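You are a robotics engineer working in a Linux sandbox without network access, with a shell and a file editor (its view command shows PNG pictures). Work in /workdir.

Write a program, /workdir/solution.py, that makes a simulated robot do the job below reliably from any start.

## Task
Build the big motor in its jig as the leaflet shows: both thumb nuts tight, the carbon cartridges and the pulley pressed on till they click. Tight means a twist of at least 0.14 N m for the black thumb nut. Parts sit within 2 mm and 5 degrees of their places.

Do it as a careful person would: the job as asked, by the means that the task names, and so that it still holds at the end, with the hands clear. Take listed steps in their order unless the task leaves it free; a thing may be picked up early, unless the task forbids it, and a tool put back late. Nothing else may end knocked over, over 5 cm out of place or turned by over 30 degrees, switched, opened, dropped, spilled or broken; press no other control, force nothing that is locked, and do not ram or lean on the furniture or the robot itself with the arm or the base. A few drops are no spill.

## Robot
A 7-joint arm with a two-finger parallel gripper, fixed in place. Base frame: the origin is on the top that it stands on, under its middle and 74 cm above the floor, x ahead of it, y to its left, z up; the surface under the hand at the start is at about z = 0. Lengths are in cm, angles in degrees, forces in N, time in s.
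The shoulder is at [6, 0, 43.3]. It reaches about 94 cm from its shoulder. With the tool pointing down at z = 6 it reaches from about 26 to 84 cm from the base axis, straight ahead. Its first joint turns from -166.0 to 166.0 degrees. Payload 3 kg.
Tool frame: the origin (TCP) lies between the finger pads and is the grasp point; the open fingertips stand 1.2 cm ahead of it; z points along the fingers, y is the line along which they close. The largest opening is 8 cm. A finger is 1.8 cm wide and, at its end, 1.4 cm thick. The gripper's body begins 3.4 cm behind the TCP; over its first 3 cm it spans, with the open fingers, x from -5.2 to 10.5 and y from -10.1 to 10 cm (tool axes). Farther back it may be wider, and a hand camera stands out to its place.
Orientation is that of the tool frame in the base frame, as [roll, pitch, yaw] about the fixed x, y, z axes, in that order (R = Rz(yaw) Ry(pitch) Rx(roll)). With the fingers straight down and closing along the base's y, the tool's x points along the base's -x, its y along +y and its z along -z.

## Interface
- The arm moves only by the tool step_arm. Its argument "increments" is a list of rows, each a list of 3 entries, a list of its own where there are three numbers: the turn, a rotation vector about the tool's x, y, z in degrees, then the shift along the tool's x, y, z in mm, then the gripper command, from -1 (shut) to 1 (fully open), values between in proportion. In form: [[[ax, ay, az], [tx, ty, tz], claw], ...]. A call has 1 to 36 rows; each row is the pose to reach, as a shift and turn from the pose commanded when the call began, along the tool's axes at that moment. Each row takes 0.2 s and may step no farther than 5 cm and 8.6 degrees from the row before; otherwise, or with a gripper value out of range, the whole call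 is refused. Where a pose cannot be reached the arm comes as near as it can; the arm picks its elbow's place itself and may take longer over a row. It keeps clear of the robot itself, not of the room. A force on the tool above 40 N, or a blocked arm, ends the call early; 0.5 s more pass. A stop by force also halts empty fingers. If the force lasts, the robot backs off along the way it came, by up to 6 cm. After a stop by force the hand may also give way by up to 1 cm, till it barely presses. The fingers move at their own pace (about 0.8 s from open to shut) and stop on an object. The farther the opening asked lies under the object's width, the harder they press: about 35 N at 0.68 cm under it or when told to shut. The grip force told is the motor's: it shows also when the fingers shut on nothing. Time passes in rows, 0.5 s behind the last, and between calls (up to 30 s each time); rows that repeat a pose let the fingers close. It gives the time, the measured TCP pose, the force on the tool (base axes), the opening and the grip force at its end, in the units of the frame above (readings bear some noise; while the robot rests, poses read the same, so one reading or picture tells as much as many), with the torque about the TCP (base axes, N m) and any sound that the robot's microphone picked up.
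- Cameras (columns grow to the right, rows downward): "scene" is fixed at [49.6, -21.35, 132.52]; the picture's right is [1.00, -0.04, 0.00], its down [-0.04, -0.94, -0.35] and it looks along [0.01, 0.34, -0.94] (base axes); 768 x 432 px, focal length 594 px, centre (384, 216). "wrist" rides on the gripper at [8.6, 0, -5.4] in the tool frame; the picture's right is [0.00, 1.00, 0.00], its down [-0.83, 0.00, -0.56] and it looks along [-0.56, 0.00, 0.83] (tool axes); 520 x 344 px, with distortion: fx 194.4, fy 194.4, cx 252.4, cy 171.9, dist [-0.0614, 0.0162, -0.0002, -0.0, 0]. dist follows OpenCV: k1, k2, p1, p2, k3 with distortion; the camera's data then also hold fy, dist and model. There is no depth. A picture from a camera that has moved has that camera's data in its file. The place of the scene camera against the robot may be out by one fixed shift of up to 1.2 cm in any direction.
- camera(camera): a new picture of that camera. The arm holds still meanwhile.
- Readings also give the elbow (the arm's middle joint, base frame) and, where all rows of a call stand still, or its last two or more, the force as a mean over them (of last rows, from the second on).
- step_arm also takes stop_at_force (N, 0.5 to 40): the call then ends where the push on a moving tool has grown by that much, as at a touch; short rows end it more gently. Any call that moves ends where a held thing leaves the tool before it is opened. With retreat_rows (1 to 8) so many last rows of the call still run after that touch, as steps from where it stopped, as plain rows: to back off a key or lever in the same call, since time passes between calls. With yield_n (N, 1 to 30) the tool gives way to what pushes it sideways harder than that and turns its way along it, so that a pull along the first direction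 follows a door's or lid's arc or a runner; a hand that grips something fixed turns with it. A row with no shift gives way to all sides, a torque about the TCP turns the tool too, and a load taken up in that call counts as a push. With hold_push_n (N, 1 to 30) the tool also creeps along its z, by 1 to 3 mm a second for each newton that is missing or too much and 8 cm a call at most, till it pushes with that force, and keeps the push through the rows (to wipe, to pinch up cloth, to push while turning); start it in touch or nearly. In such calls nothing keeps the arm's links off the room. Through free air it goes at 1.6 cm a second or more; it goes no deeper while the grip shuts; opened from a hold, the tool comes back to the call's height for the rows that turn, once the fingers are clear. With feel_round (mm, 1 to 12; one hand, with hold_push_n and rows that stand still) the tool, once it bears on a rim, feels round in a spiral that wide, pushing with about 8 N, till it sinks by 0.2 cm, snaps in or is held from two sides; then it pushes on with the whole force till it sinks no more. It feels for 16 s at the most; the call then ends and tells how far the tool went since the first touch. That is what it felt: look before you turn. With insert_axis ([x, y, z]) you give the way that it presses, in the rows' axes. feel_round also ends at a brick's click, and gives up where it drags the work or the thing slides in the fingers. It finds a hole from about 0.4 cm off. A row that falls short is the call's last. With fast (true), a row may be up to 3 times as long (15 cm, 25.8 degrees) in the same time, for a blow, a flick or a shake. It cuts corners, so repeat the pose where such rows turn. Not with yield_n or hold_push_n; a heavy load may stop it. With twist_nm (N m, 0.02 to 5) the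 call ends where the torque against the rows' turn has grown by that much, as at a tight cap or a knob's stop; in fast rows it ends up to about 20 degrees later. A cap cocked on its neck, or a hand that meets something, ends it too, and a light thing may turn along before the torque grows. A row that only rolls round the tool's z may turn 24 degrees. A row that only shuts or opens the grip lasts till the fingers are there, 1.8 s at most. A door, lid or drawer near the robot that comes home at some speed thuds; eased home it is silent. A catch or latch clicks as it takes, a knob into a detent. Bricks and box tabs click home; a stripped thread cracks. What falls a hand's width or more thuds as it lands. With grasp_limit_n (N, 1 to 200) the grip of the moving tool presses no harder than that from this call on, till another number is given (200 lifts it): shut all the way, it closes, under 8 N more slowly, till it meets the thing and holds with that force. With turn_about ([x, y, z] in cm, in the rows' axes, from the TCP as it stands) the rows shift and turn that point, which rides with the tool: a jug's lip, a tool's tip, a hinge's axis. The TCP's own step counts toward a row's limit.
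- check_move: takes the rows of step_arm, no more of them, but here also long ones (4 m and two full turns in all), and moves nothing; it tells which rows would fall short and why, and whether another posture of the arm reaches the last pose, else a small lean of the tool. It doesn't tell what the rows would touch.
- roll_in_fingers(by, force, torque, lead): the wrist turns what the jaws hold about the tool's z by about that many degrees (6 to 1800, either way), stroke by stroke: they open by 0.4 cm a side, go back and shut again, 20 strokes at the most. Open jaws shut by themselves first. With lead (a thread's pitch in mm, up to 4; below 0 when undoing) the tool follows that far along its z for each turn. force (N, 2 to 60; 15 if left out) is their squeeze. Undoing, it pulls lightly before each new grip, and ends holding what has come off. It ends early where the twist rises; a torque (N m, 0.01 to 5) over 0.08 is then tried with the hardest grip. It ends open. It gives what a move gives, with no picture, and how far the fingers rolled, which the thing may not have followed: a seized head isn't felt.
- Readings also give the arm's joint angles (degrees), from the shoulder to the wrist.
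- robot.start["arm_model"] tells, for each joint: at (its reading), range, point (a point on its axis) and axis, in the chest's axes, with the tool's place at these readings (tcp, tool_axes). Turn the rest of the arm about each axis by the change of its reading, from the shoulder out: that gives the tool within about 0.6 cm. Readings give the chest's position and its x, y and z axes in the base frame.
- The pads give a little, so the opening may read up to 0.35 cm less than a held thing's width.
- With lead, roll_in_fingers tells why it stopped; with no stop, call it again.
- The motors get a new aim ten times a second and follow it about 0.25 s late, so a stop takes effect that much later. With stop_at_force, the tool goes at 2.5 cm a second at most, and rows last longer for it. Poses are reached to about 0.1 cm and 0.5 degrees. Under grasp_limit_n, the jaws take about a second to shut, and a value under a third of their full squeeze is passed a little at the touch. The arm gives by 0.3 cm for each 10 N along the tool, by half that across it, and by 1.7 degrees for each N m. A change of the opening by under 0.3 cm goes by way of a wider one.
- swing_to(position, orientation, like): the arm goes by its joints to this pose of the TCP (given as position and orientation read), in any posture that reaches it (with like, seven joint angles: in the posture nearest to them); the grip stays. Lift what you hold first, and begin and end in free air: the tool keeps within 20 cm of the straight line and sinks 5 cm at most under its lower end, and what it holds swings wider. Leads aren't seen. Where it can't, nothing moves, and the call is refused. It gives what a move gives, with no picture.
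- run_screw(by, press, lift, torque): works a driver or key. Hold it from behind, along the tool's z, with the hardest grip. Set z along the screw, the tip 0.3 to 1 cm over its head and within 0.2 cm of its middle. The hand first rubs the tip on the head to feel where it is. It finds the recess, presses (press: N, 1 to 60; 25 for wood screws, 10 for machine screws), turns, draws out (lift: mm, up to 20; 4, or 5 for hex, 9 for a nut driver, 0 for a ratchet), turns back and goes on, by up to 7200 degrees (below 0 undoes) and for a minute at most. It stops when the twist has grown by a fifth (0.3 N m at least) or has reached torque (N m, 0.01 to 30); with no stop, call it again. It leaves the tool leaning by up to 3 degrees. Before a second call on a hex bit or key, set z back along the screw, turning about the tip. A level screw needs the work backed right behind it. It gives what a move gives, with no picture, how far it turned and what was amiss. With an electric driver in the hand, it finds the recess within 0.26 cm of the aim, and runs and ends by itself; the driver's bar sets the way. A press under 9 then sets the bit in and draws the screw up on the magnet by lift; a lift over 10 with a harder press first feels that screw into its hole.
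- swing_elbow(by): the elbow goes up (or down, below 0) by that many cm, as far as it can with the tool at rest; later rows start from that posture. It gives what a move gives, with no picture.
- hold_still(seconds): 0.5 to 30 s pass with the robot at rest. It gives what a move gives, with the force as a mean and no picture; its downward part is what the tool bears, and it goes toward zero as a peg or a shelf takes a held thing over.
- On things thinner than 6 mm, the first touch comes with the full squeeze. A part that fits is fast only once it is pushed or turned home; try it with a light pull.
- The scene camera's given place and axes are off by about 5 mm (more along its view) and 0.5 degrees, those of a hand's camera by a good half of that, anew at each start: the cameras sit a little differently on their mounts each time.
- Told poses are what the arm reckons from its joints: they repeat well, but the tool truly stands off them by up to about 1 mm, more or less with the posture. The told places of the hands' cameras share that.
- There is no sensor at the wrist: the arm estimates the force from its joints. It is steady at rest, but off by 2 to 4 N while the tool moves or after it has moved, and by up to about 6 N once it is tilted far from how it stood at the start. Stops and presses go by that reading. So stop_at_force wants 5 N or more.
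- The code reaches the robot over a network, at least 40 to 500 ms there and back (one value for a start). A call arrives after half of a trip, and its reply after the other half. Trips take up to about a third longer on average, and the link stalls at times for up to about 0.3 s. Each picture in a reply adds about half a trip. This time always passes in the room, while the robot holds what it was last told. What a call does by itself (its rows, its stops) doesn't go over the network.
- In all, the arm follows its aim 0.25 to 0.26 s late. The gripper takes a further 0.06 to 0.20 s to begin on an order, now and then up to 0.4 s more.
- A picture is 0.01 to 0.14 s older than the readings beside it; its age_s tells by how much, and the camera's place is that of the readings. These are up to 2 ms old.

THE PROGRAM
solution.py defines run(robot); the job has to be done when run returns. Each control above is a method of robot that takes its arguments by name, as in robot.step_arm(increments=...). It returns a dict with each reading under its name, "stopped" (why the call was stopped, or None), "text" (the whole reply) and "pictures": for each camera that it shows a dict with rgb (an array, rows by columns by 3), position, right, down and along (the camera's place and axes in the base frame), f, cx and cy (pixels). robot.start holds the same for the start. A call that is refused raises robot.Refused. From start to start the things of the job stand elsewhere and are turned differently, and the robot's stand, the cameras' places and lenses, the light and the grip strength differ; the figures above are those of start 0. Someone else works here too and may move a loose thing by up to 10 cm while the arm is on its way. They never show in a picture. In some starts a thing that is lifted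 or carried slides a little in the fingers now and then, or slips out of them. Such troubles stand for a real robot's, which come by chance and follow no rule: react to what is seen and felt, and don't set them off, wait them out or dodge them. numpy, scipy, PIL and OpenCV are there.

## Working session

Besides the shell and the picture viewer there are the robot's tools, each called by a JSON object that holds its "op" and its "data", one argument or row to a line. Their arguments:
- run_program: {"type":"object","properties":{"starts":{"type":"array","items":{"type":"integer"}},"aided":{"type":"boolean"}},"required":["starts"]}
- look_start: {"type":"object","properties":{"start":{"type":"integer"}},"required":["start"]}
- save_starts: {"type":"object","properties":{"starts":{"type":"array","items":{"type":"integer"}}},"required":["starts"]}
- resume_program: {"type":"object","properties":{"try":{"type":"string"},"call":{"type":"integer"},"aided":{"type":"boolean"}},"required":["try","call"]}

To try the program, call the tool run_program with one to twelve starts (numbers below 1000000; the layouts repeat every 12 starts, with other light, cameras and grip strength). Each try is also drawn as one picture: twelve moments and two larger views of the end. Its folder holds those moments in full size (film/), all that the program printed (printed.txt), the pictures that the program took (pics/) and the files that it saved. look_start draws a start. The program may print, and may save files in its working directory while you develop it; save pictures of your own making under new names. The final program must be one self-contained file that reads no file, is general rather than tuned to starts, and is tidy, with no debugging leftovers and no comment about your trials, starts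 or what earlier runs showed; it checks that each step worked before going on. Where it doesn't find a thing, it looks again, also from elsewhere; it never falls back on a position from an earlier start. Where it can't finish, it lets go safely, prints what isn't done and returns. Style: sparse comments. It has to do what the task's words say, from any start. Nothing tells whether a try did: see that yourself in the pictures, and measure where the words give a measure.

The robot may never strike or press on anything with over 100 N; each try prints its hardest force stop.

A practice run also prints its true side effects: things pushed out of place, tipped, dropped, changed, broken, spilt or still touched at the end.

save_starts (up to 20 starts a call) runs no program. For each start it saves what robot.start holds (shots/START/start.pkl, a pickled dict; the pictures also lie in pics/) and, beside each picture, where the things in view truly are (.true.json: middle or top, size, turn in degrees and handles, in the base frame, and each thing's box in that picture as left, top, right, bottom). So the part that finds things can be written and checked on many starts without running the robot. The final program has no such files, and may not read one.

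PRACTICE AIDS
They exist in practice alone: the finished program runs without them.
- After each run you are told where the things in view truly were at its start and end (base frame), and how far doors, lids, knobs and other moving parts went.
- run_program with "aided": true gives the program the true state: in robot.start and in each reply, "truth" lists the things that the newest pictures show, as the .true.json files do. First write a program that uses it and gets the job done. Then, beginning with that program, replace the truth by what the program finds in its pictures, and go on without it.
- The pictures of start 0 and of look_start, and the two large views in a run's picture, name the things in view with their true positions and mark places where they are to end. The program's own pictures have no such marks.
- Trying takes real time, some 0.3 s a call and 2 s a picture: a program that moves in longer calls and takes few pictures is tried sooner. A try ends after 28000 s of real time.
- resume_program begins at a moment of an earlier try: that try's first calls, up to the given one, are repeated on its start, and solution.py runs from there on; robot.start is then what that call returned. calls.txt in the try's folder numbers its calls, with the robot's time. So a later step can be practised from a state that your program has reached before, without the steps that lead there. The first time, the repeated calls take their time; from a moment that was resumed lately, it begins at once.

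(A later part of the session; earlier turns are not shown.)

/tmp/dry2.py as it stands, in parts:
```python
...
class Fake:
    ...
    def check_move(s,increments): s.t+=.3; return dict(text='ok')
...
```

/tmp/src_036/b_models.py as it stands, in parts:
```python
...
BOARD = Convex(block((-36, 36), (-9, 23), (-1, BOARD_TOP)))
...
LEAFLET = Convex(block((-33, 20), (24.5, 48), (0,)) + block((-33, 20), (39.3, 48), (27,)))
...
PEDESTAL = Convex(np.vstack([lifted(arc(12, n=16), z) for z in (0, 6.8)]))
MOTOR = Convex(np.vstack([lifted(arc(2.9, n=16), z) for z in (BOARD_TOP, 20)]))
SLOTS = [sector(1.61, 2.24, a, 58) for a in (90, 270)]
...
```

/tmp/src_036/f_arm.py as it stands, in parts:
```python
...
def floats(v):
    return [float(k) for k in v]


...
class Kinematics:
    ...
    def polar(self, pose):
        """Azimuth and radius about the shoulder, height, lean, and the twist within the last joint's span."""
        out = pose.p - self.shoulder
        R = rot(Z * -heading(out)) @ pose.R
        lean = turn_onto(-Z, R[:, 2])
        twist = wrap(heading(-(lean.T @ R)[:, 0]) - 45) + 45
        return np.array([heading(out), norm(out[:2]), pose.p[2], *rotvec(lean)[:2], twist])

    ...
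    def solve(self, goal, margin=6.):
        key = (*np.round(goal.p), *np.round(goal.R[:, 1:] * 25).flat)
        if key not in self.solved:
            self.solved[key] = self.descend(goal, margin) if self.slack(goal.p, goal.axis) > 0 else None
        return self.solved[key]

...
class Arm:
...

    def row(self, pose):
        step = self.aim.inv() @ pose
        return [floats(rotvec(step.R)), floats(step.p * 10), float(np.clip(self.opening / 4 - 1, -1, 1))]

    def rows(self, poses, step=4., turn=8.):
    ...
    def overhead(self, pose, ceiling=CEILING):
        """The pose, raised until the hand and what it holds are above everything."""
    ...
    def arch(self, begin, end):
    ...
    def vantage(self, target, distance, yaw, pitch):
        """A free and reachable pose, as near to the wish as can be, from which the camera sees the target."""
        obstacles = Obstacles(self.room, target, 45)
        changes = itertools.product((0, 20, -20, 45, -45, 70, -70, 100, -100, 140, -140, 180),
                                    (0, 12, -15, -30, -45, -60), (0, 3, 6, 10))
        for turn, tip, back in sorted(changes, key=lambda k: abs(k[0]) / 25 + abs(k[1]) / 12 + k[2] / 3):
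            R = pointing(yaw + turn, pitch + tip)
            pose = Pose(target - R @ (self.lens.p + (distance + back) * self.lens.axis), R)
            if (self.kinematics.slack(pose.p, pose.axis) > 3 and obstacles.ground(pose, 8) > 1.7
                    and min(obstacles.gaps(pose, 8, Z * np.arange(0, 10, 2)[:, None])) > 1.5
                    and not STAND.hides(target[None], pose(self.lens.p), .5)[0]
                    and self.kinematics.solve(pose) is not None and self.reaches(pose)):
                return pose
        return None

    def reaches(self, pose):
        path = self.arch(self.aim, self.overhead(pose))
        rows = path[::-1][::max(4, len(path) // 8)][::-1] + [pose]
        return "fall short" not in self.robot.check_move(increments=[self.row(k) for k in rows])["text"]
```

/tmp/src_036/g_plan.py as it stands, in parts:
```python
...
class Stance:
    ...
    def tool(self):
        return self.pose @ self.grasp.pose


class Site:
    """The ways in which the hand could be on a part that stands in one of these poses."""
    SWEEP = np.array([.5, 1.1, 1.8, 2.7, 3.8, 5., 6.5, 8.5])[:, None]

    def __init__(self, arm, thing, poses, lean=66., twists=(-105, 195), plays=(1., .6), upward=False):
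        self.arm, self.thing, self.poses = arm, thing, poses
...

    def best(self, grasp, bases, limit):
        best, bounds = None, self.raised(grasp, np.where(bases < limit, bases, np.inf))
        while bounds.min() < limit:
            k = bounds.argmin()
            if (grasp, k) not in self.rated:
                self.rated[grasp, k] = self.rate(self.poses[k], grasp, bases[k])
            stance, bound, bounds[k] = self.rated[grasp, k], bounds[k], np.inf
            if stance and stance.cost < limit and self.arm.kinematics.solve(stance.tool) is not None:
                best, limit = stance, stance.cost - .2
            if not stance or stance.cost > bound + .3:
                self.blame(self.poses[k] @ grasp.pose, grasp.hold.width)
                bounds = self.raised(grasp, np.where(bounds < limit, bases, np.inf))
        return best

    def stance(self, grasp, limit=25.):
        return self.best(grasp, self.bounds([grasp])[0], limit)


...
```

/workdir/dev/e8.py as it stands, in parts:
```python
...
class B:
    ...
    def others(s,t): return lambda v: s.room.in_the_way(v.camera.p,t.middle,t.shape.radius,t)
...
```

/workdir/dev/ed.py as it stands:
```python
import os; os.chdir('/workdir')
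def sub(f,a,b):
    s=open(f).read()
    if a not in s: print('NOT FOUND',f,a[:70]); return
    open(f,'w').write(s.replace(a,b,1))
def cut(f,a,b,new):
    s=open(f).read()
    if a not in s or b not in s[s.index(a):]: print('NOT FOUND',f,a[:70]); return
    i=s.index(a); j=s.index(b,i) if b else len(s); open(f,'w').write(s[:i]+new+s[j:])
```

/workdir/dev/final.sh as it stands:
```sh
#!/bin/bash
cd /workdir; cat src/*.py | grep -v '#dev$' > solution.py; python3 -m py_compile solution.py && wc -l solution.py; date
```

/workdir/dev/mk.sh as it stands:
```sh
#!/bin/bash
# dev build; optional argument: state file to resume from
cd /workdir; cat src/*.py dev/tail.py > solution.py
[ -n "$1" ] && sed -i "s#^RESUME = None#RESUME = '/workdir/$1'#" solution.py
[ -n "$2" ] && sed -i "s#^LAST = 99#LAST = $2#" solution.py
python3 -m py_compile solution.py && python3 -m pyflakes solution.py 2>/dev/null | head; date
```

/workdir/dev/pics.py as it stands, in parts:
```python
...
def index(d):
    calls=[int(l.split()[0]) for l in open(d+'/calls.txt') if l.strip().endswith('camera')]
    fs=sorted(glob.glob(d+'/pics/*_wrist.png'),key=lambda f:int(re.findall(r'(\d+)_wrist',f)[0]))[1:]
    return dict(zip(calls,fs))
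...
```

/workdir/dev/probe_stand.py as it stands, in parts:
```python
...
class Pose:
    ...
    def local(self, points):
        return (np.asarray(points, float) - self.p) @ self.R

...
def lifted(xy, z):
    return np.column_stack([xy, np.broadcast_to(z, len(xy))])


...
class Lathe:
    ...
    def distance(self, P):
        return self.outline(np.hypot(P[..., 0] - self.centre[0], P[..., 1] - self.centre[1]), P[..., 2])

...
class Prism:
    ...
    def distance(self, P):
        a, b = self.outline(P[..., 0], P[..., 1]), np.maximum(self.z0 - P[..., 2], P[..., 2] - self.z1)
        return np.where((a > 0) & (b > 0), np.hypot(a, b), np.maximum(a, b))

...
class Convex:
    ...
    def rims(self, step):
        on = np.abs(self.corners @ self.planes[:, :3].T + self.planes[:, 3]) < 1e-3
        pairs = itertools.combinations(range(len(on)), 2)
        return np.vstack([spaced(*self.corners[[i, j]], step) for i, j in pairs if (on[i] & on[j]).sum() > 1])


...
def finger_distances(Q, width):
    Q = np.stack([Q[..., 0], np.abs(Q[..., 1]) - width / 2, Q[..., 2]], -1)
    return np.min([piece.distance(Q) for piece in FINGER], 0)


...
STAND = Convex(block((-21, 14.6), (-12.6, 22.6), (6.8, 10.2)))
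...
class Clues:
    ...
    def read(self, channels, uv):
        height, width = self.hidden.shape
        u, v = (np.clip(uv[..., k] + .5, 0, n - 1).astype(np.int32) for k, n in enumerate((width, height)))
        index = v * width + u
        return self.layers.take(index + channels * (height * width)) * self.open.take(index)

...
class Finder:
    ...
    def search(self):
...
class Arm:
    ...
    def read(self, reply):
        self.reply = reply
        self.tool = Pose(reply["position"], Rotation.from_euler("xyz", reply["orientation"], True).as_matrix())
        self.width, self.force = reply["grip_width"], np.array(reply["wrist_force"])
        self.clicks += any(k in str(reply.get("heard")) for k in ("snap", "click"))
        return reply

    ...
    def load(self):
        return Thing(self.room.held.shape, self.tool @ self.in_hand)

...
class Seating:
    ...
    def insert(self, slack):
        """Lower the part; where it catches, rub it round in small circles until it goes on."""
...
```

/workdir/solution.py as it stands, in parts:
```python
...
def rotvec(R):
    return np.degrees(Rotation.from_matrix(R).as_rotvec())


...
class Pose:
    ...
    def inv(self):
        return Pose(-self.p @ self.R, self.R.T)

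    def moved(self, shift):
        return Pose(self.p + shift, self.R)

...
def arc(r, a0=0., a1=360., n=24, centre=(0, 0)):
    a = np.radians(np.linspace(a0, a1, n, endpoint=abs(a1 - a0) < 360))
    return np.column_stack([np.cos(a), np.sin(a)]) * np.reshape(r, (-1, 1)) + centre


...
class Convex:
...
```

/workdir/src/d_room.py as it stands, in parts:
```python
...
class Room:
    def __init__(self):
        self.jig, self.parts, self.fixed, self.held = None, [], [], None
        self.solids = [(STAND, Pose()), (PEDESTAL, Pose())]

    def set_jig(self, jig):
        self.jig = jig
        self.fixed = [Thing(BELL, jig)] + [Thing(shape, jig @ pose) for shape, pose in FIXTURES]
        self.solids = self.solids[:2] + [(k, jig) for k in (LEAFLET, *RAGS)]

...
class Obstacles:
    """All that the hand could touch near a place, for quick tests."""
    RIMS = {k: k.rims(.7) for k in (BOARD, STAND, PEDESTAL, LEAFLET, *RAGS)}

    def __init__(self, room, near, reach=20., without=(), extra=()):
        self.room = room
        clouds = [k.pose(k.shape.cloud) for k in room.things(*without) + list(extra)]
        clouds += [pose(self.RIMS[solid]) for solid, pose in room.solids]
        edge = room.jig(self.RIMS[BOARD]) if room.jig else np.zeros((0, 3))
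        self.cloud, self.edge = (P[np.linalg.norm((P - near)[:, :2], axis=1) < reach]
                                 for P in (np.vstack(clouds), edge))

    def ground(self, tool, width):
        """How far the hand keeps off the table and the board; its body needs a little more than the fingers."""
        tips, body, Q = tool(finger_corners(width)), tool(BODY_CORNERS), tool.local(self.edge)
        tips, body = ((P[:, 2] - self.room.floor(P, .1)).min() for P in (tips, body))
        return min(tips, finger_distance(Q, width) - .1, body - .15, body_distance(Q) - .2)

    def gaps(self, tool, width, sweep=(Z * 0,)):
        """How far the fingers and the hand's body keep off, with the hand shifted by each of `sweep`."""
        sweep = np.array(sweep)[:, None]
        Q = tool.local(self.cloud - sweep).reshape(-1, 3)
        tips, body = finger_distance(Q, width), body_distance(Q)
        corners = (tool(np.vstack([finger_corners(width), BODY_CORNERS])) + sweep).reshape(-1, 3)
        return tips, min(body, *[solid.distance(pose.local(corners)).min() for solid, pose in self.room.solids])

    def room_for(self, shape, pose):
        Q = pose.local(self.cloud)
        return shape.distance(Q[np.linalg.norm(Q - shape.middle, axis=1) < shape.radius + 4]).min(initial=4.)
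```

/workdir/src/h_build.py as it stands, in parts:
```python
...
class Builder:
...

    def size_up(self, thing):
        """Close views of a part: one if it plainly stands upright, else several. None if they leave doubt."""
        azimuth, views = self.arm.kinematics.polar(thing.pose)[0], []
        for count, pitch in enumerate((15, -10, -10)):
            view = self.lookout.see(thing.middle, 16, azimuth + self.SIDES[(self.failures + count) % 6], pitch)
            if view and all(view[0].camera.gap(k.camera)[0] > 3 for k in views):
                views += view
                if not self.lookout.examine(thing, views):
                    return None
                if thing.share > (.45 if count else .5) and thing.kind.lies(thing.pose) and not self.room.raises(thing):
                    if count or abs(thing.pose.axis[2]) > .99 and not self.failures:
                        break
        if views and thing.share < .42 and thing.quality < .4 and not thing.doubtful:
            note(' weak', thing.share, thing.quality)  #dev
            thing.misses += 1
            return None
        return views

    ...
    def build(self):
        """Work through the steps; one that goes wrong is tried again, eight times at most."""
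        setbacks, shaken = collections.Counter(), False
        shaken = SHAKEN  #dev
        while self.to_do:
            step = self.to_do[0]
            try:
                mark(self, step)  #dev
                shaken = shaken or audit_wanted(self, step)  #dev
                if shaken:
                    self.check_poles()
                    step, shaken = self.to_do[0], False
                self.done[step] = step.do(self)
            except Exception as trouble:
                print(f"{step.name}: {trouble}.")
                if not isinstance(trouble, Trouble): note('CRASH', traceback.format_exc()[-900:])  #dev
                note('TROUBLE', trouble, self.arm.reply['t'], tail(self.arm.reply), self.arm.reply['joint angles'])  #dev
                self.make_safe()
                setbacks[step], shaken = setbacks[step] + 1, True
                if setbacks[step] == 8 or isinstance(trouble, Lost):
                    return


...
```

```bash
cd /workdir && dev/final.sh >/dev/null; cat > /tmp/pr.py <<'E'
import sys,pickle,re; sys.path.insert(0,'/workdir')
import numpy as np, solution as s
out=pickle.load(open(sys.argv[1],'rb'))
rim=s.STAND.rims(.2); 
P=np.mgrid[0:14.61:.4,-10:22.6:.4].reshape(2,-1).T
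surf=np.vstack([rim,s.lifted(P,10.2),s.lifted(P,6.8),[(14.6,y,z) for y in np.arange(-10,22.6,.3) for z in np.arange(6.8,10.2,.3)]])
for az,cam,lean,z,n,poses,text in out:
    m=re.search(r'\(row (\d+): ([^;]*); short by (\S+)',text)
    if not m: print(az,cam,lean,z,'OK to',poses[-1][0][0],text[:40]); continue
    k=int(m.group(1))-1-n
    if k<1: print(az,cam,lean,z,'first',k,m.group(2)); continue
    p=s.Pose(poses[k][0]+[float(m.group(3)),0,0],poses[k][1]); Q=p.local(surf)
    print(az,cam,lean,z,'x %.1f'%p.p[0],m.group(2)[8:40],'| f %.1f'%s.finger_distances(Q,8).min(),' '.join('%.1f'%b.distance(Q).min() for b in s.BODY))
E
python3 /tmp/pr.py runs/040_start135/probe.pkl
```

```text
0 1 0 1.5 x 20.0 would meet the robot's body | f 4.2 3.3 0.1 10.5 7.4 2.8 0.9
0 1 0 5.0 x 20.0 would meet the robot's body | f 4.2 3.6 0.1 9.3 7.4 2.8 4.3
0 1 0 9.0 x 20.4 would meet the robot's body | f 4.8 4.9 3.3 11.1 8.6 6.3 8.3
0 1 0 13.0 first 0 the arm would meet the robot's body
0 1 15 1.5 x 18.7 would meet the robot's body | f 4.2 3.5 0.1 9.7 7.3 2.9 2.2
0 1 15 5.0 x 17.7 would meet the robot's body | f 2.5 2.4 0.2 8.5 6.2 3.3 5.3
0 1 15 9.0 x 18.8 would meet the robot's body | f 2.6 4.1 4.4 11.3 9.3 7.4 9.4
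0 1 15 13.0 first 0 joint 7 at its end (1 is at the shoulder)
0 1 28 1.5 x 17.3 would meet the robot's body | f 3.8 3.1 0.2 9.0 6.9 3.0 3.1
0 1 28 5.0 x 16.0 would meet the robot's body | f 1.1 1.7 0.5 7.9 5.6 3.6 5.6
0 1 28 9.0 x 17.6 would meet the robot's body | f 1.3 3.8 4.8 11.2 9.4 7.9 9.9
0 1 28 13.0 first 0 joint 2, 7 at its end (1 is at the shoulder)
0 0 0 1.5 x 25.8 would meet the robot's body | f 9.8 9.1 14.1 -0.1 2.1 8.6 5.8
0 0 0 5.0 x 24.5 would meet the robot's body | f 8.7 8.0 12.8 -0.3 2.2 7.3 6.1
0 0 0 9.0 x 26.4  6 at its end (1 is at the shoul | f 10.7 10.2 14.7 3.3 5.4 9.2 9.3
0 0 0 13.0 x 25.9  6 at its end (1 is at the shoul | f 10.3 11.6 14.2 5.7 7.8 10.3 12.3
0 0 20 1.5 x 22.3 would meet the robot's body | f 8.0 7.3 11.9 -0.3 2.4 6.4 6.2
0 0 20 5.0 x 22.7 would meet the robot's body | f 7.2 7.7 11.2 2.4 3.8 6.5 7.4
0 0 20 9.0 x 22.6 would meet the robot's body | f 5.9 8.0 9.7 5.9 7.8 9.1 11.1
0 0 20 13.0 x 21.4 at its end (1 is at the shoulder | f 4.4 8.3 9.4 9.4 11.6 12.4 14.4
0 0 35 1.5 x 19.3 would meet the robot's body | f 5.8 5.7 9.8 0.9 1.7 5.0 5.5
0 0 35 5.0 x 20.0 would meet the robot's body | f 4.4 5.9 8.4 4.5 5.2 6.4 8.4
0 0 35 9.0 x 19.9 would meet the robot's body | f 2.9 5.6 7.4 8.5 8.9 9.6 11.6
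0 0 35 13.0 x 17.8 would meet the robot's body | f 3.0 7.6 8.6 12.3 12.0 11.7 13.7
0 0 45 1.5 x 17.4 would meet the robot's body | f 4.7 4.6 8.6 1.5 2.1 4.5 5.3
0 0 45 5.0 x 18.2 would meet the robot's body | f 2.9 4.4 6.7 5.1 5.5 6.3 8.3
0 0 45 9.0 x 18.0 would meet the robot's body | f 1.4 4.9 6.1 8.9 8.9 9.0 11.0
0 0 45 13.0 x 16.8 would meet the robot's body | f 2.3 6.9 8.0 12.5 11.8 11.0 13.0
0 0 52 1.5 x 15.9 would meet the robot's body | f 3.9 3.7 7.9 1.6 2.1 4.0 5.2
0 0 52 5.0 x 16.9 would meet the robot's body | f 2.0 3.6 5.8 5.3 5.5 6.1 8.1
0 0 52 9.0 x 16.6 would meet the robot's body | f 0.4 4.2 5.3 8.8 8.5 8.3 10.3
0 0 52 13.0 x 16.9 would meet the robot's body | f 2.3 6.9 8.0 12.7 11.9 11.0 13.0
0 2 0 1.5 x 25.2 would meet the robot's body | f 3.0 0.6 8.9 9.3 10.0 1.0 5.2
0 2 0 5.0 x 25.9  6 at its end (1 is at the shoul | f 2.5 1.2 9.7 10.0 10.7 2.3 7.3
0 2 0 9.0 x 25.0 would meet the robot's body | f 3.7 2.5 8.7 9.1 9.8 6.3 8.3
0 2 0 13.0 x 25.2 would meet the robot's body | f 5.0 6.2 8.9 9.3 10.0 10.3 12.3
35 1 0 1.5 x 30.9  7 at its end (1 is at the shoul | f 6.1 6.5 8.0 13.8 12.7 6.3 10.3
35 1 0 9.0 x 26.4  6, 7 at its end (1 is at the sh | f 5.1 4.3 4.7 11.1 9.4 6.3 9.5
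35 1 28 1.5 x 19.8 would meet the robot's body | f 1.8 0.1 1.4 7.7 6.1 0.5 4.3
35 1 28 9.0 x 23.3 at its end (1 is at the shoulder | f 2.8 3.9 5.9 10.6 9.7 6.3 10.0
35 0 0 1.5 x 24.5 would meet the robot's body | f 3.0 1.9 8.2 -0.0 1.6 1.7 4.8
35 0 0 9.0 x 26.4  6 at its end (1 is at the shoul | f 5.1 4.3 9.5 3.0 4.6 6.3 9.5
35 0 35 1.5 x 19.5 would meet the robot's body | f 2.0 0.3 6.4 0.9 1.6 0.8 4.8
35 0 35 9.0 x 20.1 would meet the robot's body | f 0.7 2.3 5.0 8.0 7.5 4.6 8.2
35 0 45 1.5 x 18.0 would meet the robot's body | f 1.6 -0.0 5.9 1.4 1.9 0.5 4.4
35 0 45 9.0 x 19.2 would meet the robot's body | f 0.2 1.7 4.6 7.8 7.3 3.9 7.6
35 0 52 1.5 x 17.2 would meet the robot's body | f 1.7 -0.0 5.9 1.6 2.1 0.4 4.4
35 0 52 9.0 x 19.2 would meet the robot's body | f 0.2 1.7 4.7 7.8 7.4 3.8 7.6
35 2 0 1.5 x 23.9 would meet the robot's body | f 2.4 0.0 3.5 8.1 7.2 0.0 4.2
35 2 0 9.0 x 24.9 would meet the robot's body | f 3.1 2.5 4.3 9.5 8.4 6.3 8.3
-35 1 0 1.5 x 21.7 would meet the robot's body | f 1.8 -0.1 1.4 7.9 6.1 -0.3 2.4
-35 1 0 9.0 x 23.0 would meet the robot's body | f 2.7 2.4 3.3 9.5 8.2 6.3 8.3
-35 1 28 1.5 x 19.6 would meet the robot's body | f 1.7 -0.1 1.2 7.6 5.9 0.3 4.1
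-35 1 28 9.0 x 20.4 would meet the robot's body | f 1.0 2.4 4.7 8.6 8.0 5.0 8.3
-35 0 0 1.5 x 24.5 would meet the robot's body | f 3.0 1.9 8.2 -0.1 1.6 1.7 4.8
-35 0 0 9.0 x 23.4 would meet the robot's body | f 3.0 2.7 7.4 2.7 4.4 6.3 8.3
-35 0 35 1.5 x 19.2 would meet the robot's body | f 1.8 0.1 6.1 0.9 1.5 0.6 4.5
-35 0 35 9.0 x 19.8 would meet the robot's body | f 0.7 2.1 4.9 8.0 7.4 4.5 8.0
-35 0 45 1.5 x 18.2 would meet the robot's body | f 1.7 0.1 6.0 1.5 2.1 0.6 4.6
-35 0 45 9.0 x 19.2 would meet the robot's body | f 0.3 1.7 4.6 7.8 7.3 3.9 7.6
-35 0 52 1.5 x 17.4 would meet the robot's body | f 1.7 0.1 6.0 1.7 2.2 0.5 4.5
-35 0 52 9.0 x 19.2 would meet the robot's body | f 0.2 1.7 4.7 7.8 7.4 3.8 7.6
-35 2 0 1.5 x 24.0 would meet the robot's body | f 2.4 0.1 7.0 1.2 2.7 0.0 4.3
-35 2 0 9.0 x 23.1 would meet the robot's body | f 1.8 2.2 6.4 2.7 4.4 6.3 8.3
60 1 0 1.5 x 24.4 would meet the robot's body | f 2.6 0.1 4.2 8.3 7.5 0.1 4.8
60 1 0 9.0 x 20.8 would meet the robot's body | f 0.4 2.2 3.3 7.1 6.9 6.3 8.3
60 1 28 1.5 x 23.0 would meet the robot's body | f 2.0 0.1 3.8 8.0 7.4 0.5 6.3
60 1 28 9.0 x 20.3 would meet the robot's body | f 0.3 1.0 4.1 6.6 6.6 3.1 6.8
60 0 0 1.5 x 24.3 would meet the robot's body | f 2.5 0.1 7.1 1.9 3.4 0.1 4.7
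60 0 0 9.0 x 22.1 would meet the robot's body | f 1.0 2.2 5.6 2.7 4.4 6.3 8.3
60 0 35 1.5 x 22.5 would meet the robot's body | f 2.0 -0.0 6.9 2.9 4.2 0.5 6.1
60 0 35 9.0 x 20.3 would meet the robot's body | f 0.3 0.6 4.4 7.7 6.7 2.5 6.6
60 0 45 1.5 x 21.8 would meet the robot's body | f 2.0 -0.0 6.7 2.9 4.2 0.5 6.1
60 0 45 9.0 x 20.3 would meet the robot's body | f 0.2 0.2 4.4 7.2 6.7 1.6 6.3
60 0 52 1.5 x 21.2 would meet the robot's body | f 2.0 -0.1 6.6 3.2 4.3 0.4 6.0
60 0 52 9.0 x 21.1 would meet the robot's body | f 0.7 -0.1 5.0 7.4 7.1 1.7 6.6
60 2 0 1.5 x 21.1 would meet the robot's body | f 1.8 -0.1 0.8 7.8 5.9 -0.4 2.0
60 2 0 9.0 x 22.3 would meet the robot's body | f 2.6 2.4 3.3 9.5 8.1 6.3 8.3
-60 1 0 1.5 x 24.2 would meet the robot's body | f 2.4 0.0 4.1 8.2 7.4 -0.0 4.6
-60 1 0 9.0 x 25.4 would meet the robot's body | f 3.3 2.6 4.9 9.6 8.6 6.3 8.7
-60 1 28 1.5 x 22.8 would meet the robot's body | f 2.0 -0.1 3.6 7.9 7.1 0.3 6.0
-60 1 28 9.0 x 24.0 would meet the robot's body | f 2.5 2.8 6.0 9.2 9.0 4.1 8.7
-60 0 0 1.5 x 24.4 would meet the robot's body | f 2.6 0.1 7.2 2.0 3.4 0.1 4.8
-60 0 0 9.0 x 26.4  6 at its end (1 is at the shoul | f 4.0 3.1 8.7 4.7 6.0 6.3 9.6
-60 0 35 1.5 x 22.6 would meet the robot's body | f 2.0 0.0 6.9 3.0 4.2 0.6 6.2
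-60 0 35 9.0 x 23.8 would meet the robot's body | f 2.4 2.4 6.6 8.2 8.2 3.8 8.6
-60 0 45 1.5 x 21.9 would meet the robot's body | f 2.1 0.1 6.8 3.0 4.2 0.5 6.2
-60 0 45 9.0 x 23.1 would meet the robot's body | f 2.0 1.7 6.2 8.2 8.2 3.1 8.0
-60 0 52 1.5 x 21.4 would meet the robot's body | f 2.1 0.0 6.7 3.3 4.3 0.4 6.2
-60 0 52 9.0 x 22.7 would meet the robot's body | f 1.7 1.3 6.0 8.1 8.1 2.8 7.7
-60 2 0 1.5 x 24.8 would meet the robot's body | f 3.3 2.6 8.8 -0.1 1.6 2.3 5.2
-60 2 0 9.0 x 26.4  6 at its end (1 is at the shoul | f 5.5 4.7 9.9 2.9 4.5 6.3 9.6
```

```bash
cd /workdir && cat > /tmp/pr2.py <<'E'
import sys,pickle,re; sys.path.insert(0,'/workdir')
import numpy as np, solution as s
out=pickle.load(open(sys.argv[1],'rb'))
H=np.vstack([b.rims(.3) for b in s.BODY])
for az,cam,lean,z,n,poses,text in out:
    m=re.search(r'\(row (\d+): ([^;]*); short by (\S+)',text)
    k=int(m.group(1))-1-n
    if k<1: continue
    p=s.Pose(poses[k][0]+[float(m.group(3)),0,0],poses[k][1]); P=p(H); P=P[P[:,2]>10.2]
    r=np.hypot(P[:,0]-6,P[:,1]); i=r.argmin()
    if r[i]<11: print(az,cam,lean,z,'body' in m.group(2),'r %.1f'%r[i],P[i].round(1),H[np.flatnonzero(p(H)[:,2]>10.2)[i]].round(1))
E
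python3 /tmp/pr2.py runs/040_start135/probe.pkl; grep -n "class Convex" -A32 src/a_geom.py
```

```text
0 1 0 1.5 True r 9.4 [14.7  3.6 14.5] [ -5.3   2.8 -13. ]
0 1 0 5.0 True r 9.4 [14.7  3.6 18. ] [ -5.3   2.8 -13. ]
0 1 0 9.0 True r 9.8 [15.   3.8 22. ] [ -5.4   2.6 -13. ]
0 1 15 1.5 True r 10.7 [15.5  4.8 10.2] [-5.3  1.6 -7.6]
0 1 15 5.0 True r 9.2 [13.8  4.8 10.8] [-5.3  1.6 -4.6]
0 1 15 9.0 True r 10.1 [14.9  4.8 14.8] [-5.3  1.6 -4.6]
0 1 28 5.0 True r 8.9 [13.5  4.8 11.6] [-5.3  1.6 -4.6]
0 1 28 9.0 True r 10.3 [15.1  4.8 15.6] [-5.3  1.6 -4.6]
0 0 0 5.0 True r 8.8 [13.2  5.1 11.8] [11.3 -1.3 -6.8]
0 0 0 9.0 False r 10.4 [15.1  5.1 15.8] [11.3 -1.3 -6.8]
0 0 0 13.0 False r 10.0 [14.6  5.1 19.8] [11.3 -1.3 -6.8]
0 0 20 1.5 True r 9.5 [14.   5.1 11.7] [11.3 -1.3 -6.8]
0 0 20 5.0 True r 9.8 [14.4  5.1 15.2] [11.3 -1.3 -6.8]
0 0 20 9.0 True r 9.7 [14.3  5.1 19.2] [11.3 -1.3 -6.8]
0 0 20 13.0 False r 8.7 [13.1  5.1 23.2] [11.3 -1.3 -6.8]
0 0 35 1.5 True r 9.3 [13.8  5.1 11.4] [10.2 -1.3 -4.9]
0 0 35 5.0 True r 9.9 [14.5  5.1 14.9] [10.2 -1.3 -4.9]
0 0 35 9.0 True r 9.8 [14.4  5.1 18.9] [10.2 -1.3 -4.9]
0 0 35 13.0 True r 8.1 [12.3  5.1 22.9] [10.2 -1.3 -4.9]
0 0 45 1.5 True r 9.3 [13.7  5.1 12.2] [10.2 -1.3 -4.9]
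0 0 45 5.0 True r 9.9 [14.5  5.1 15.7] [10.2 -1.3 -4.9]
0 0 45 9.0 True r 9.7 [14.3  5.1 19.7] [10.2 -1.3 -4.9]
0 0 45 13.0 True r 8.7 [13.1  5.1 23.7] [10.2 -1.3 -4.9]
0 0 52 1.5 True r 9.1 [13.5  5.1 12.6] [10.2 -1.3 -4.9]
0 0 52 5.0 True r 10.0 [14.5  5.1 16.1] [10.2 -1.3 -4.9]
0 0 52 9.0 True r 9.7 [14.2  5.1 20.1] [10.2 -1.3 -4.9]
0 0 52 13.0 True r 9.9 [14.5  5.1 24.1] [10.2 -1.3 -4.9]
0 2 0 1.5 True r 10.3 [15.6  3.8 10.4] [ 2.6  9.6 -8.8]
0 2 0 5.0 False r 10.9 [15.9  4.5 10.5] [ 1.9 10.  -5.5]
0 2 0 9.0 True r 10.0 [14.9  4.6 13.3] [ 1.8 10.1 -4.3]
0 2 0 13.0 True r 10.2 [15.1  4.6 17.3] [ 1.8 10.1 -4.3]
35 0 0 9.0 False r 10.4 [16.4  1.  15.8] [11.3  1.3 -6.8]
35 0 35 1.5 True r 9.3 [14.3  4.3 11.4] [10.2  1.3 -4.9]
35 0 35 9.0 True r 9.8 [14.8  4.3 18.9] [10.2  1.3 -4.9]
35 0 45 1.5 True r 9.8 [14.3  5.2 12. ] [10.1  1.2 -4.8]
35 0 45 9.0 True r 10.8 [15.5  5.2 19.5] [10.1  1.2 -4.8]
35 0 52 1.5 True r 10.4 [14.5  5.9 12.4] [10.1  1.2 -4.8]
35 2 0 1.5 True r 9.0 [14.5  3.  10.3] [-2.6  9.6 -8.8]
35 2 0 9.0 True r 9.8 [15.6  2.1 13.3] [-1.8 10.1 -4.3]
-35 1 0 1.5 True r 8.1 [14.1  0.  10.3] [-2.6  9.6 -8.8]
-35 1 0 9.0 True r 9.4 [15.4  0.  16.6] [-2.6  9.6 -7.6]
-35 1 28 1.5 True r 9.8 [15.5 -2.4 10.3] [-2.6  9.6 -8.6]
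-35 1 28 9.0 True r 9.1 [14.9 -2.  13.4] [-1.8 10.  -4. ]
-35 0 0 1.5 True r 10.9 [16.9  0.  10.4] [ 2.6 -9.6 -8.8]
-35 0 0 9.0 True r 9.8 [15.8  0.  16.6] [ 2.6 -9.6 -7.6]
-35 0 35 1.5 True r 10.6 [16.1 -3.2 10.2] [ 2.6 -9.6 -8.8]
-35 0 35 9.0 True r 9.1 [14.8 -2.3 13.3] [  1.8 -10.   -4. ]
-35 0 45 9.0 True r 9.2 [14.8 -2.7 13.1] [  1.8 -10.   -4. ]
-35 0 52 1.5 True r 11.0 [14.7  6.7 12.6] [10.2 -1.3 -4.9]
-35 0 52 9.0 True r 9.6 [15.3 -2.5 12.5] [ 1.6 -9.5 -3.7]
-35 2 0 9.0 True r 9.8 [15.6 -2.1 15.8] [11.3  1.3 -6.8]
60 1 0 9.0 True r 9.7 [14.5  4.7 22.1] [ -4.6  -4.6 -13.1]
60 0 0 9.0 True r 9.8 [15.4 -2.8 15.8] [11.3  1.3 -6.8]
60 0 35 9.0 True r 10.6 [16.4  2.3 18.9] [10.2  1.3 -4.9]
60 2 0 1.5 True r 8.1 [14.1 -0.6 10.4] [-2.6  9.6 -8.8]
60 2 0 9.0 True r 9.3 [15.2 -0.6 16.6] [-2.6  9.6 -7.6]
-60 1 0 1.5 True r 9.4 [14.7  3.4 10.3] [-2.1  9.7 -8.8]
-60 1 0 9.0 True r 10.1 [15.7  2.9 13.3] [-1.8 10.1 -4.3]
-60 1 28 1.5 True r 9.3 [15.3  0.1 10.3] [-2.6  9.6 -8.6]
-60 1 28 9.0 True r 9.5 [15.4  1.  13.6] [-1.8 10.1 -4.3]
-60 0 0 1.5 True r 9.6 [14.9  3.4 10.3] [ 2.1 -9.7 -8.8]
-60 0 35 1.5 True r 9.8 [15.7 -1.  10.2] [ 2.6 -9.6 -8.8]
-60 0 35 9.0 True r 9.5 [15.5  0.5 13.5] [  1.8 -10.1  -4.3]
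-60 0 45 9.0 True r 9.3 [15.2 -0.2 13.1] [  1.6 -10.1  -4.1]
-60 0 52 9.0 True r 9.1 [15.  -0.6 12.8] [  1.6 -10.1  -4.1]
-60 2 0 9.0 False r 10.1 [15.9  1.7 15.9] [11.4  1.2 -6.9]
290:class Convex:
291-    def __init__(self, corners):
292-        self.corners = np.array(corners, float)
293-        self.planes = np.unique(ConvexHull(self.corners).equations.round(5), axis=0)
294-
295-    def distance(self, P):
296-        return (P @ self.planes[:, :3].T + self.planes[:, 3]).max(-1)
297-
298-    def hides(self, P, eye, margin):
299-        a = P @ self.planes[:, :3].T + self.planes[:, 3] - margin
300-        b = self.planes[:, :3] @ eye + self.planes[:, 3] - margin
301-        t = a / np.where(np.abs(a - b) < 1e-9, 1e-9, a - b)
302-        return np.where(a > b, t, 0).max(1).clip(0) < np.where(a < b, t, 1).min(1).clip(None, 1)
303-
304-    def rims(self, step):
305-        on = np.abs(self.corners @ self.planes[:, :3].T + self.planes[:, 3]) < 1e-3
306-        pairs = itertools.combinations(range(len(on)), 2)
307-        return np.vstack([spaced(*self.corners[[i, j]], step) for i, j in pairs if (on[i] & on[j]).sum() > 1])
308-
309-
310-def block(xs, ys, zs):
311-    return list(itertools.product(xs, ys, zs))
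```

```bash
cd /workdir && grep -n "^def arc" -A6 src/a_geom.py && grep -n "hover" src/*.py | cut -c1-150 && cat >> dev/ed.py <<'E'
def edit(f,pairs):
    s=open(f).read()
    for a,b in pairs:
        assert s.count(a)==1,(a,s.count(a))
        s=s.replace(a,b)
    open(f,'w').write(s)
E
```

```text
103:def arc(r, a0=0., a1=360., n=24, centre=(0, 0)):
104-    a = np.radians(np.linspace(a0, a1, n, endpoint=abs(a1 - a0) < 360))
105-    return np.column_stack([np.cos(a), np.sin(a)]) * np.reshape(r, (-1, 1)) + centre
106-
107-
108-def rectangle(dx, dy, centre=(0, 0)):
109-    return np.array([(-1, -1), (1, -1), (1, 1), (-1, 1)]) * (dx / 2, dy / 2) + centre
src/h_build.py:566:    def hover(self, thing, stance):
src/h_build.py:600:            arm.travel(self.hover(thing, begin))
src/h_build.py:611:        hover = self.hover(thing, stance)
src/h_build.py:612:        arm.go(hover, hold=2)
src/h_build.py:623:            arm.go(hover, step=1.)
src/h_build.py:626:        arm.carry(arm.aim.moved(hover.p - stance.tool.p), step=1.5)
src/h_build.py:645:        arm.shift(self.hover(thing, stance).p - stance.tool.p, step=1.)
src/h_build.py:698:        self.arm.travel(self.hover(thing, plan[0]))
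```

```bash
cd /workdir && python3 - <<'E'
import sys,re; sys.path.insert(0,'dev')
from ed import *
edit('src/b_models.py',[("MOTOR = Convex(","""COLUMN = Convex(np.vstack([lifted(arc(r, centre=(6, 0)), z) for r, z in ((8.4, 10.2), (9.5, 15), (9.5, 30))]))
MOTOR = Convex(""")])
edit('src/d_room.py',[("[(STAND, Pose()), (PEDESTAL, Pose())]","[(k, Pose()) for k in (STAND, PEDESTAL, COLUMN)]"),
("self.solids[:2]","self.solids[:3]"),("(BOARD, STAND, PEDESTAL, LEAFLET","(BOARD, STAND, PEDESTAL, COLUMN, LEAFLET")])
edit('src/f_arm.py',[("""and self.kinematics.solve(pose) is not None and self.reaches(pose)):""","""and self.kinematics.solve(pose) is not None and "fall short" not in self.preview(pose)):"""),
("""    def reaches(self, pose):
        path = self.arch(self.aim, self.overhead(pose))
        rows = path[::-1][::max(4, len(path) // 8)][::-1] + [pose]
        return "fall short" not in self.robot.check_move(increments=[self.row(k) for k in rows])["text"]
""","""    def preview(self, *poses, opening=None):
        \"\"\"What the robot says of going to the first pose from above, and on through the others.\"\"\"
        path = self.arch(self.aim, self.overhead(poses[0]))
        path = path[::-1][::max(4, len(path) // 8)][::-1] + list(poses)
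        return self.robot.check_move(increments=[self.row(k, opening) for k in path])["text"]
"""),
("""    def row(self, pose):
        step = self.aim.inv() @ pose
        return [floats(rotvec(step.R)), floats(step.p * 10), float(np.clip(self.opening / 4 - 1, -1, 1))]
""","""    def row(self, pose, opening=None):
        step = self.aim.inv() @ pose
        return [floats(rotvec(step.R)), floats(step.p * 10), float(np.clip((opening or self.opening) / 4 - 1, -1, 1))]
""")])
edit('src/g_plan.py',[("""        return self.pose @ self.grasp.pose

""","""        return self.pose @ self.grasp.pose

    def hover(self, thing):
        \"\"\"Where the hand waits before it goes in.\"\"\"
        rise = max(2.5, self.pose(thing.shape.hull)[:, 2].max() - self.tool.p[2] + 2)
        return self.tool.moved(self.way * min(rise / self.way[2], max(rise, 6.5)))

"""),
("""    def best(self, grasp, bases, limit):""","""    def reachable(self, stance):
        \"\"\"Close to its own body the robot is asked as well.\"\"\"
        kinematics, tool = self.arm.kinematics, stance.tool
        return kinematics.solve(tool) is not None and (kinematics.polar(tool)[1] > 25 or "robot's body" not in
                                                       self.arm.preview(stance.hover(self.thing), tool,
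                                                                        opening=stance.opening))

    def best(self, grasp, bases, limit):"""),
("stance.cost < limit and self.arm.kinematics.solve(stance.tool) is not None:","stance.cost < limit and self.reachable(stance):")])
s=open('src/h_build.py').read()
i=s.index("    def hover(self, thing, stance):"); j=s.index("    def size_up")
s=s[:i]+s[j:]
s=re.sub(r"self\.hover\(thing, ([\w\[\]]+)\)",r"\1.hover(thing)",s)
open('src/h_build.py','w').write(s)
edit('src/g_plan.py',[("""        kinematics, tool = self.arm.kinematics, stance.tool
        return kinematics.solve(tool) is not None and (kinematics.polar(tool)[1] > 25 or "robot's body" not in
                                                       self.arm.preview(stance.hover(self.thing), tool,
                                                                        opening=stance.opening))
""","""        arm, tool = self.arm, stance.tool
        if arm.kinematics.solve(tool) is None:
            return False
        return (arm.kinematics.polar(tool)[1] > 25
                or "robot's body" not in arm.preview(stance.hover(self.thing), tool, opening=stance.opening))
""")])
E
grep -n "hover" src/h_build.py | cut -c1-140; grep -n "reaches(" src/*.py dev/*.py | grep -v "truth\|devhead" | cut -c1-120
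dev/mk.sh runs/038_start135/state187.pkl 4 && sed -i 's/setbacks\[step\] == 8/setbacks[step] == 3/' solution.py
```

```text
595:            arm.travel(begin.hover(thing))
606:        hover = stance.hover(thing)
607:        arm.go(hover, hold=2)
618:            arm.go(hover, step=1.)
621:        arm.carry(arm.aim.moved(hover.p - stance.tool.p), step=1.5)
640:        arm.shift(stance.hover(thing).p - stance.tool.p, step=1.)
693:        self.arm.travel(plan[0].hover(thing))
dev/probe_stand.py:1570:                    and self.kinematics.solve(pose) is not None and self.reaches(pose)):
dev/probe_stand.py:1574:    def reaches(self, pose):
dev/rl.py:27:    def reaches(s,p): return True
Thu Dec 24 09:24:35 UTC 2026
```

{"op": "resume_program", "data": {
  "try": "runs/037_start135",
  "call": 188
}}

```text
start 135: the program ran to its end; ended at 408 s after 52 calls; force stops 0; side effects: none; picture: runs/041_start135/film.png
truly, at the start (base frame, cm): red pole piece middle [38.0, 7.4, 2.1], turned 147.0 degrees; blue pole piece middle [32.8, 30.1, 3.9], turned 62.0 degrees; ball bearing middle [38.5, 16.0, 3.0], turned 0.0 degrees; ball bearing middle [63.5, 16.0, 3.0], turned 0.0 degrees; armature middle [16.6, 31.0, 7.3], turned 44.0 degrees; steel motor housing middle [40.8, 34.7, 4.8], turned 82.0 degrees; brass spacer middle [23.4, 9.9, 0.8], turned 98.0 degrees; motor end plate middle [78.7, 37.7, 2.5], turned 46.0 degrees; white impeller middle [86.6, 23.2, 2.7], turned 145.0 degrees; black thumb nut middle [71.9, 19.0, 2.5], turned 42.0 degrees; black thumb nut middle [85.0, 13.2, 2.5], turned -2.0 degrees; carbon cartridge middle [50.4, 15.2, 3.3], turned 155.0 degrees; carbon cartridge middle [80.1, 22.8, 3.3], turned 96.0 degrees; brass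 pulley middle [50.7, 7.6, 0.7], turned 43.0 degrees; leaflet middle [42.3, 54.9, 13.3], turned 0.0 degrees; big motor board middle [51.0, 27.5, 2.6], turned 0.0 degrees
truly, at the end (base frame, cm): blue pole piece middle [51.1, 18.9, 4.9], turned 2.0 degrees; ball bearing middle [38.5, 16.0, 3.0], turned 0.0 degrees; armature middle [51.0, 20.5, 7.5], turned 2.0 degrees; steel motor housing middle [40.8, 34.7, 4.8], turned 82.0 degrees; brass spacer middle [51.0, 20.4, 8.6], turned 59.0 degrees; motor end plate middle [78.7, 37.7, 2.5], turned 46.0 degrees; white impeller middle [86.6, 23.2, 2.7], turned 145.0 degrees; black thumb nut middle [71.9, 19.0, 2.5], turned 42.0 degrees; black thumb nut middle [85.0, 13.2, 2.5], turned -2.0 degrees; carbon cartridge middle [50.4, 15.2, 3.3], turned 155.0 degrees; carbon cartridge middle [80.1, 22.8, 3.3], turned 96.0 degrees; brass pulley middle [50.7, 7.6, 0.7], turned 43.0 degrees; motor end bell middle [51.0, 20.5, 6.2], turned 0.0 degrees; big motor board middle [51.0, 27.5, 2.6], turned 0.0 degrees; leaflet middle [42.3, 54.9, 13.3], turned 0.0 degrees
The motor is built.
```

```bash
cd /workdir && cut -c1-220 runs/041_start135/log.txt; grep -c check_move runs/041_start135/moves.txt; dev/mk.sh runs/038_start137/state46.pkl 1
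```

```text
STEP 4 spacer call 188 t 315.60 cpu 0.63 MB 105 [-53, 45, 30, 159, 38, 26, 5] #-1
 gone brass spacer [23.42 9.84 0.78] -0.48 1.00 #0
 found brass spacer [15.32 6.41 0.77] 0.00 0.74 #0
 exam [-0.16 0.13 -0.00] tilt 0.02 q 0.81 h 0.76 0.73 50 last [-0.00 -0.00 -0.00] #1
  study 0.74 0.72 0.72 0.70 False 2 #2
 exam [0.02 0.03 0.01] tilt 0.03 q 0.70 h 0.74 0.72 44 last [0.00 0.00 0.00] #2
 plan False w 1.28 ov 1.12 lean 54.01 10.16 lean 54.00 6.55 [60.02 6.92 -0.03] #2
  study 0.67 0.65 0.71 0.67 False 2 #3
 exam [0.32 -0.12 0.04] tilt 0.04 q 0.68 h 0.67 0.68 72 last [0.02 0.01 -0.00] #3
 grip [0.05 0.01 -0.00] 1.24 1.28 [1.30 -1.40 -2.00] #3
 inhand 1.05 0.60 [0.00 0.01 0.02] [-0.02 1.76 -0.25] w 1.24 #4
 put [0.10 0.05 0.02] [2.50 0.00 -1.10] #4
 exam [-0.03 0.00 -0.02] tilt 0.25 q 0.74 h 0.81 0.81 63 last [0.00 0.00 -0.00] #5
 plan True w 1.28 ov 0.76 lean -0.25 0.01 lean 0.00 1.81 [51.03 20.42 7.77] #5
  study 0.69 0.66 0.72 0.70 False 2 #6
 exam [-0.00 0.02 0.00] tilt 0.03 q 0.74 h 0.69 0.62 74 last [0.00 0.01 -0.00] #6
 grip [0.03 0.01 0.00] 1.22 1.28 [-0.20 -0.50 0.90] #6
 inhand 1.11 0.78 [-0.03 0.01 -0.00] [0.01 -1.14 0.00] w 1.22 #7
 anchor [0.01 -0.02 -0.01] 0.00 #7
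 shaft [0.02 0.02 0.00] #7
  stop -0.04 [-0.10 0.30 0.30] #7
 inhand 0.96 0.59 [-0.02 -0.00 -0.04] [0.00 -0.41 0.00] w 1.22 #8
 anchor [0.01 -0.00 -0.00] -0.05 #8
  down? 0.00 0.20 #8
 verify 49 [0.03 -0.01 0.01] 0.58 [0.01 -0.03 0.33] 0.50 [0.03 -0.01 0.82] 0.43 q [0.37 0.27] #9
END call 239 cpu 10.13 MB 201 #9
5
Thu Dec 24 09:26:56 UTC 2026
```

{"op": "resume_program", "data": {
  "try": "runs/037_start137",
  "call": 70
}}

```text
start 137: the program ran to its end; ended at 1518 s after 989 calls; force stops 0; side effects: none; picture: runs/042_start137/film.png
truly, at the start (base frame, cm): red pole piece middle [23.4, 25.8, 3.9], turned 45.0 degrees; blue pole piece middle [43.4, 39.1, 3.9], turned 117.0 degrees; ball bearing middle [38.5, 21.0, 3.0], turned 0.0 degrees; ball bearing middle [63.5, 21.0, 3.0], turned 0.0 degrees; armature middle [27.0, 16.9, 7.3], turned 72.0 degrees; steel motor housing middle [21.9, 37.0, 4.8], turned 98.0 degrees; brass spacer middle [51.9, 19.3, 2.6], turned 164.0 degrees; motor end plate middle [73.0, 30.4, 2.5], turned -93.0 degrees; white impeller middle [86.9, 20.5, 2.7], turned -168.0 degrees; black thumb nut middle [56.5, 39.9, 2.5], turned 61.0 degrees; black thumb nut middle [56.2, 34.5, 2.5], turned -4.0 degrees; carbon cartridge middle [49.2, 44.8, 3.3], turned 46.0 degrees; carbon cartridge middle [47.4, 37.2, 3.3], turned 138.0 degrees; brass pulley middle [56.2, 16.8, 2.5], turned 71.0 degrees; leaflet middle [41.4, 60.3, 13.3], turned 1.0 degrees; motor end bell middle [51.0, 25.5, 6.2], turned 0.0 degrees
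truly, at the end (base frame, cm): red pole piece middle [23.4, 25.9, 3.9], turned 45.0 degrees; blue pole piece middle [43.4, 39.2, 3.9], turned 117.0 degrees; ball bearing middle [46.5, 7.5, 0.4], turned -12.0 degrees; ball bearing middle [51.0, 25.5, 3.3], turned -55.0 degrees; armature middle [27.0, 16.9, 7.3], turned 72.0 degrees; steel motor housing middle [21.9, 37.0, 4.8], turned 98.0 degrees; brass spacer middle [51.9, 19.3, 2.6], turned 164.0 degrees; motor end plate middle [73.0, 30.4, 2.5], turned -93.0 degrees; white impeller middle [86.9, 20.5, 2.7], turned -168.0 degrees; black thumb nut middle [56.5, 39.9, 2.5], turned 61.0 degrees; black thumb nut middle [56.2, 34.5, 2.5], turned -4.0 degrees; carbon cartridge middle [49.2, 44.8, 3.3], turned 46.0 degrees; carbon cartridge middle [47.4, 37.2, 3.3], turned 138.0 degrees; brass pulley middle [56.2, 16.8, 2.5], turned 71.0 degrees; motor end bell middle [51.0, 25.5, 6.2], turned 0.0 degrees; big motor board middle [51.0, 32.5, 2.6], turned 0.0 degrees
lower bearing: the ball bearing doesn't go in.
lower bearing: the ball bearing doesn't go in.
lower bearing: the ball bearing doesn't go in.
lower bearing: the ball bearing doesn't go in.
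lower bearing: the ball bearing doesn't go in.
lower bearing: the ball bearing doesn't go in.
lower bearing: the ball bearing doesn't go in.
lower bearing: the ball bearing doesn't go in.
Not done: lower bearing, blue pole piece
```

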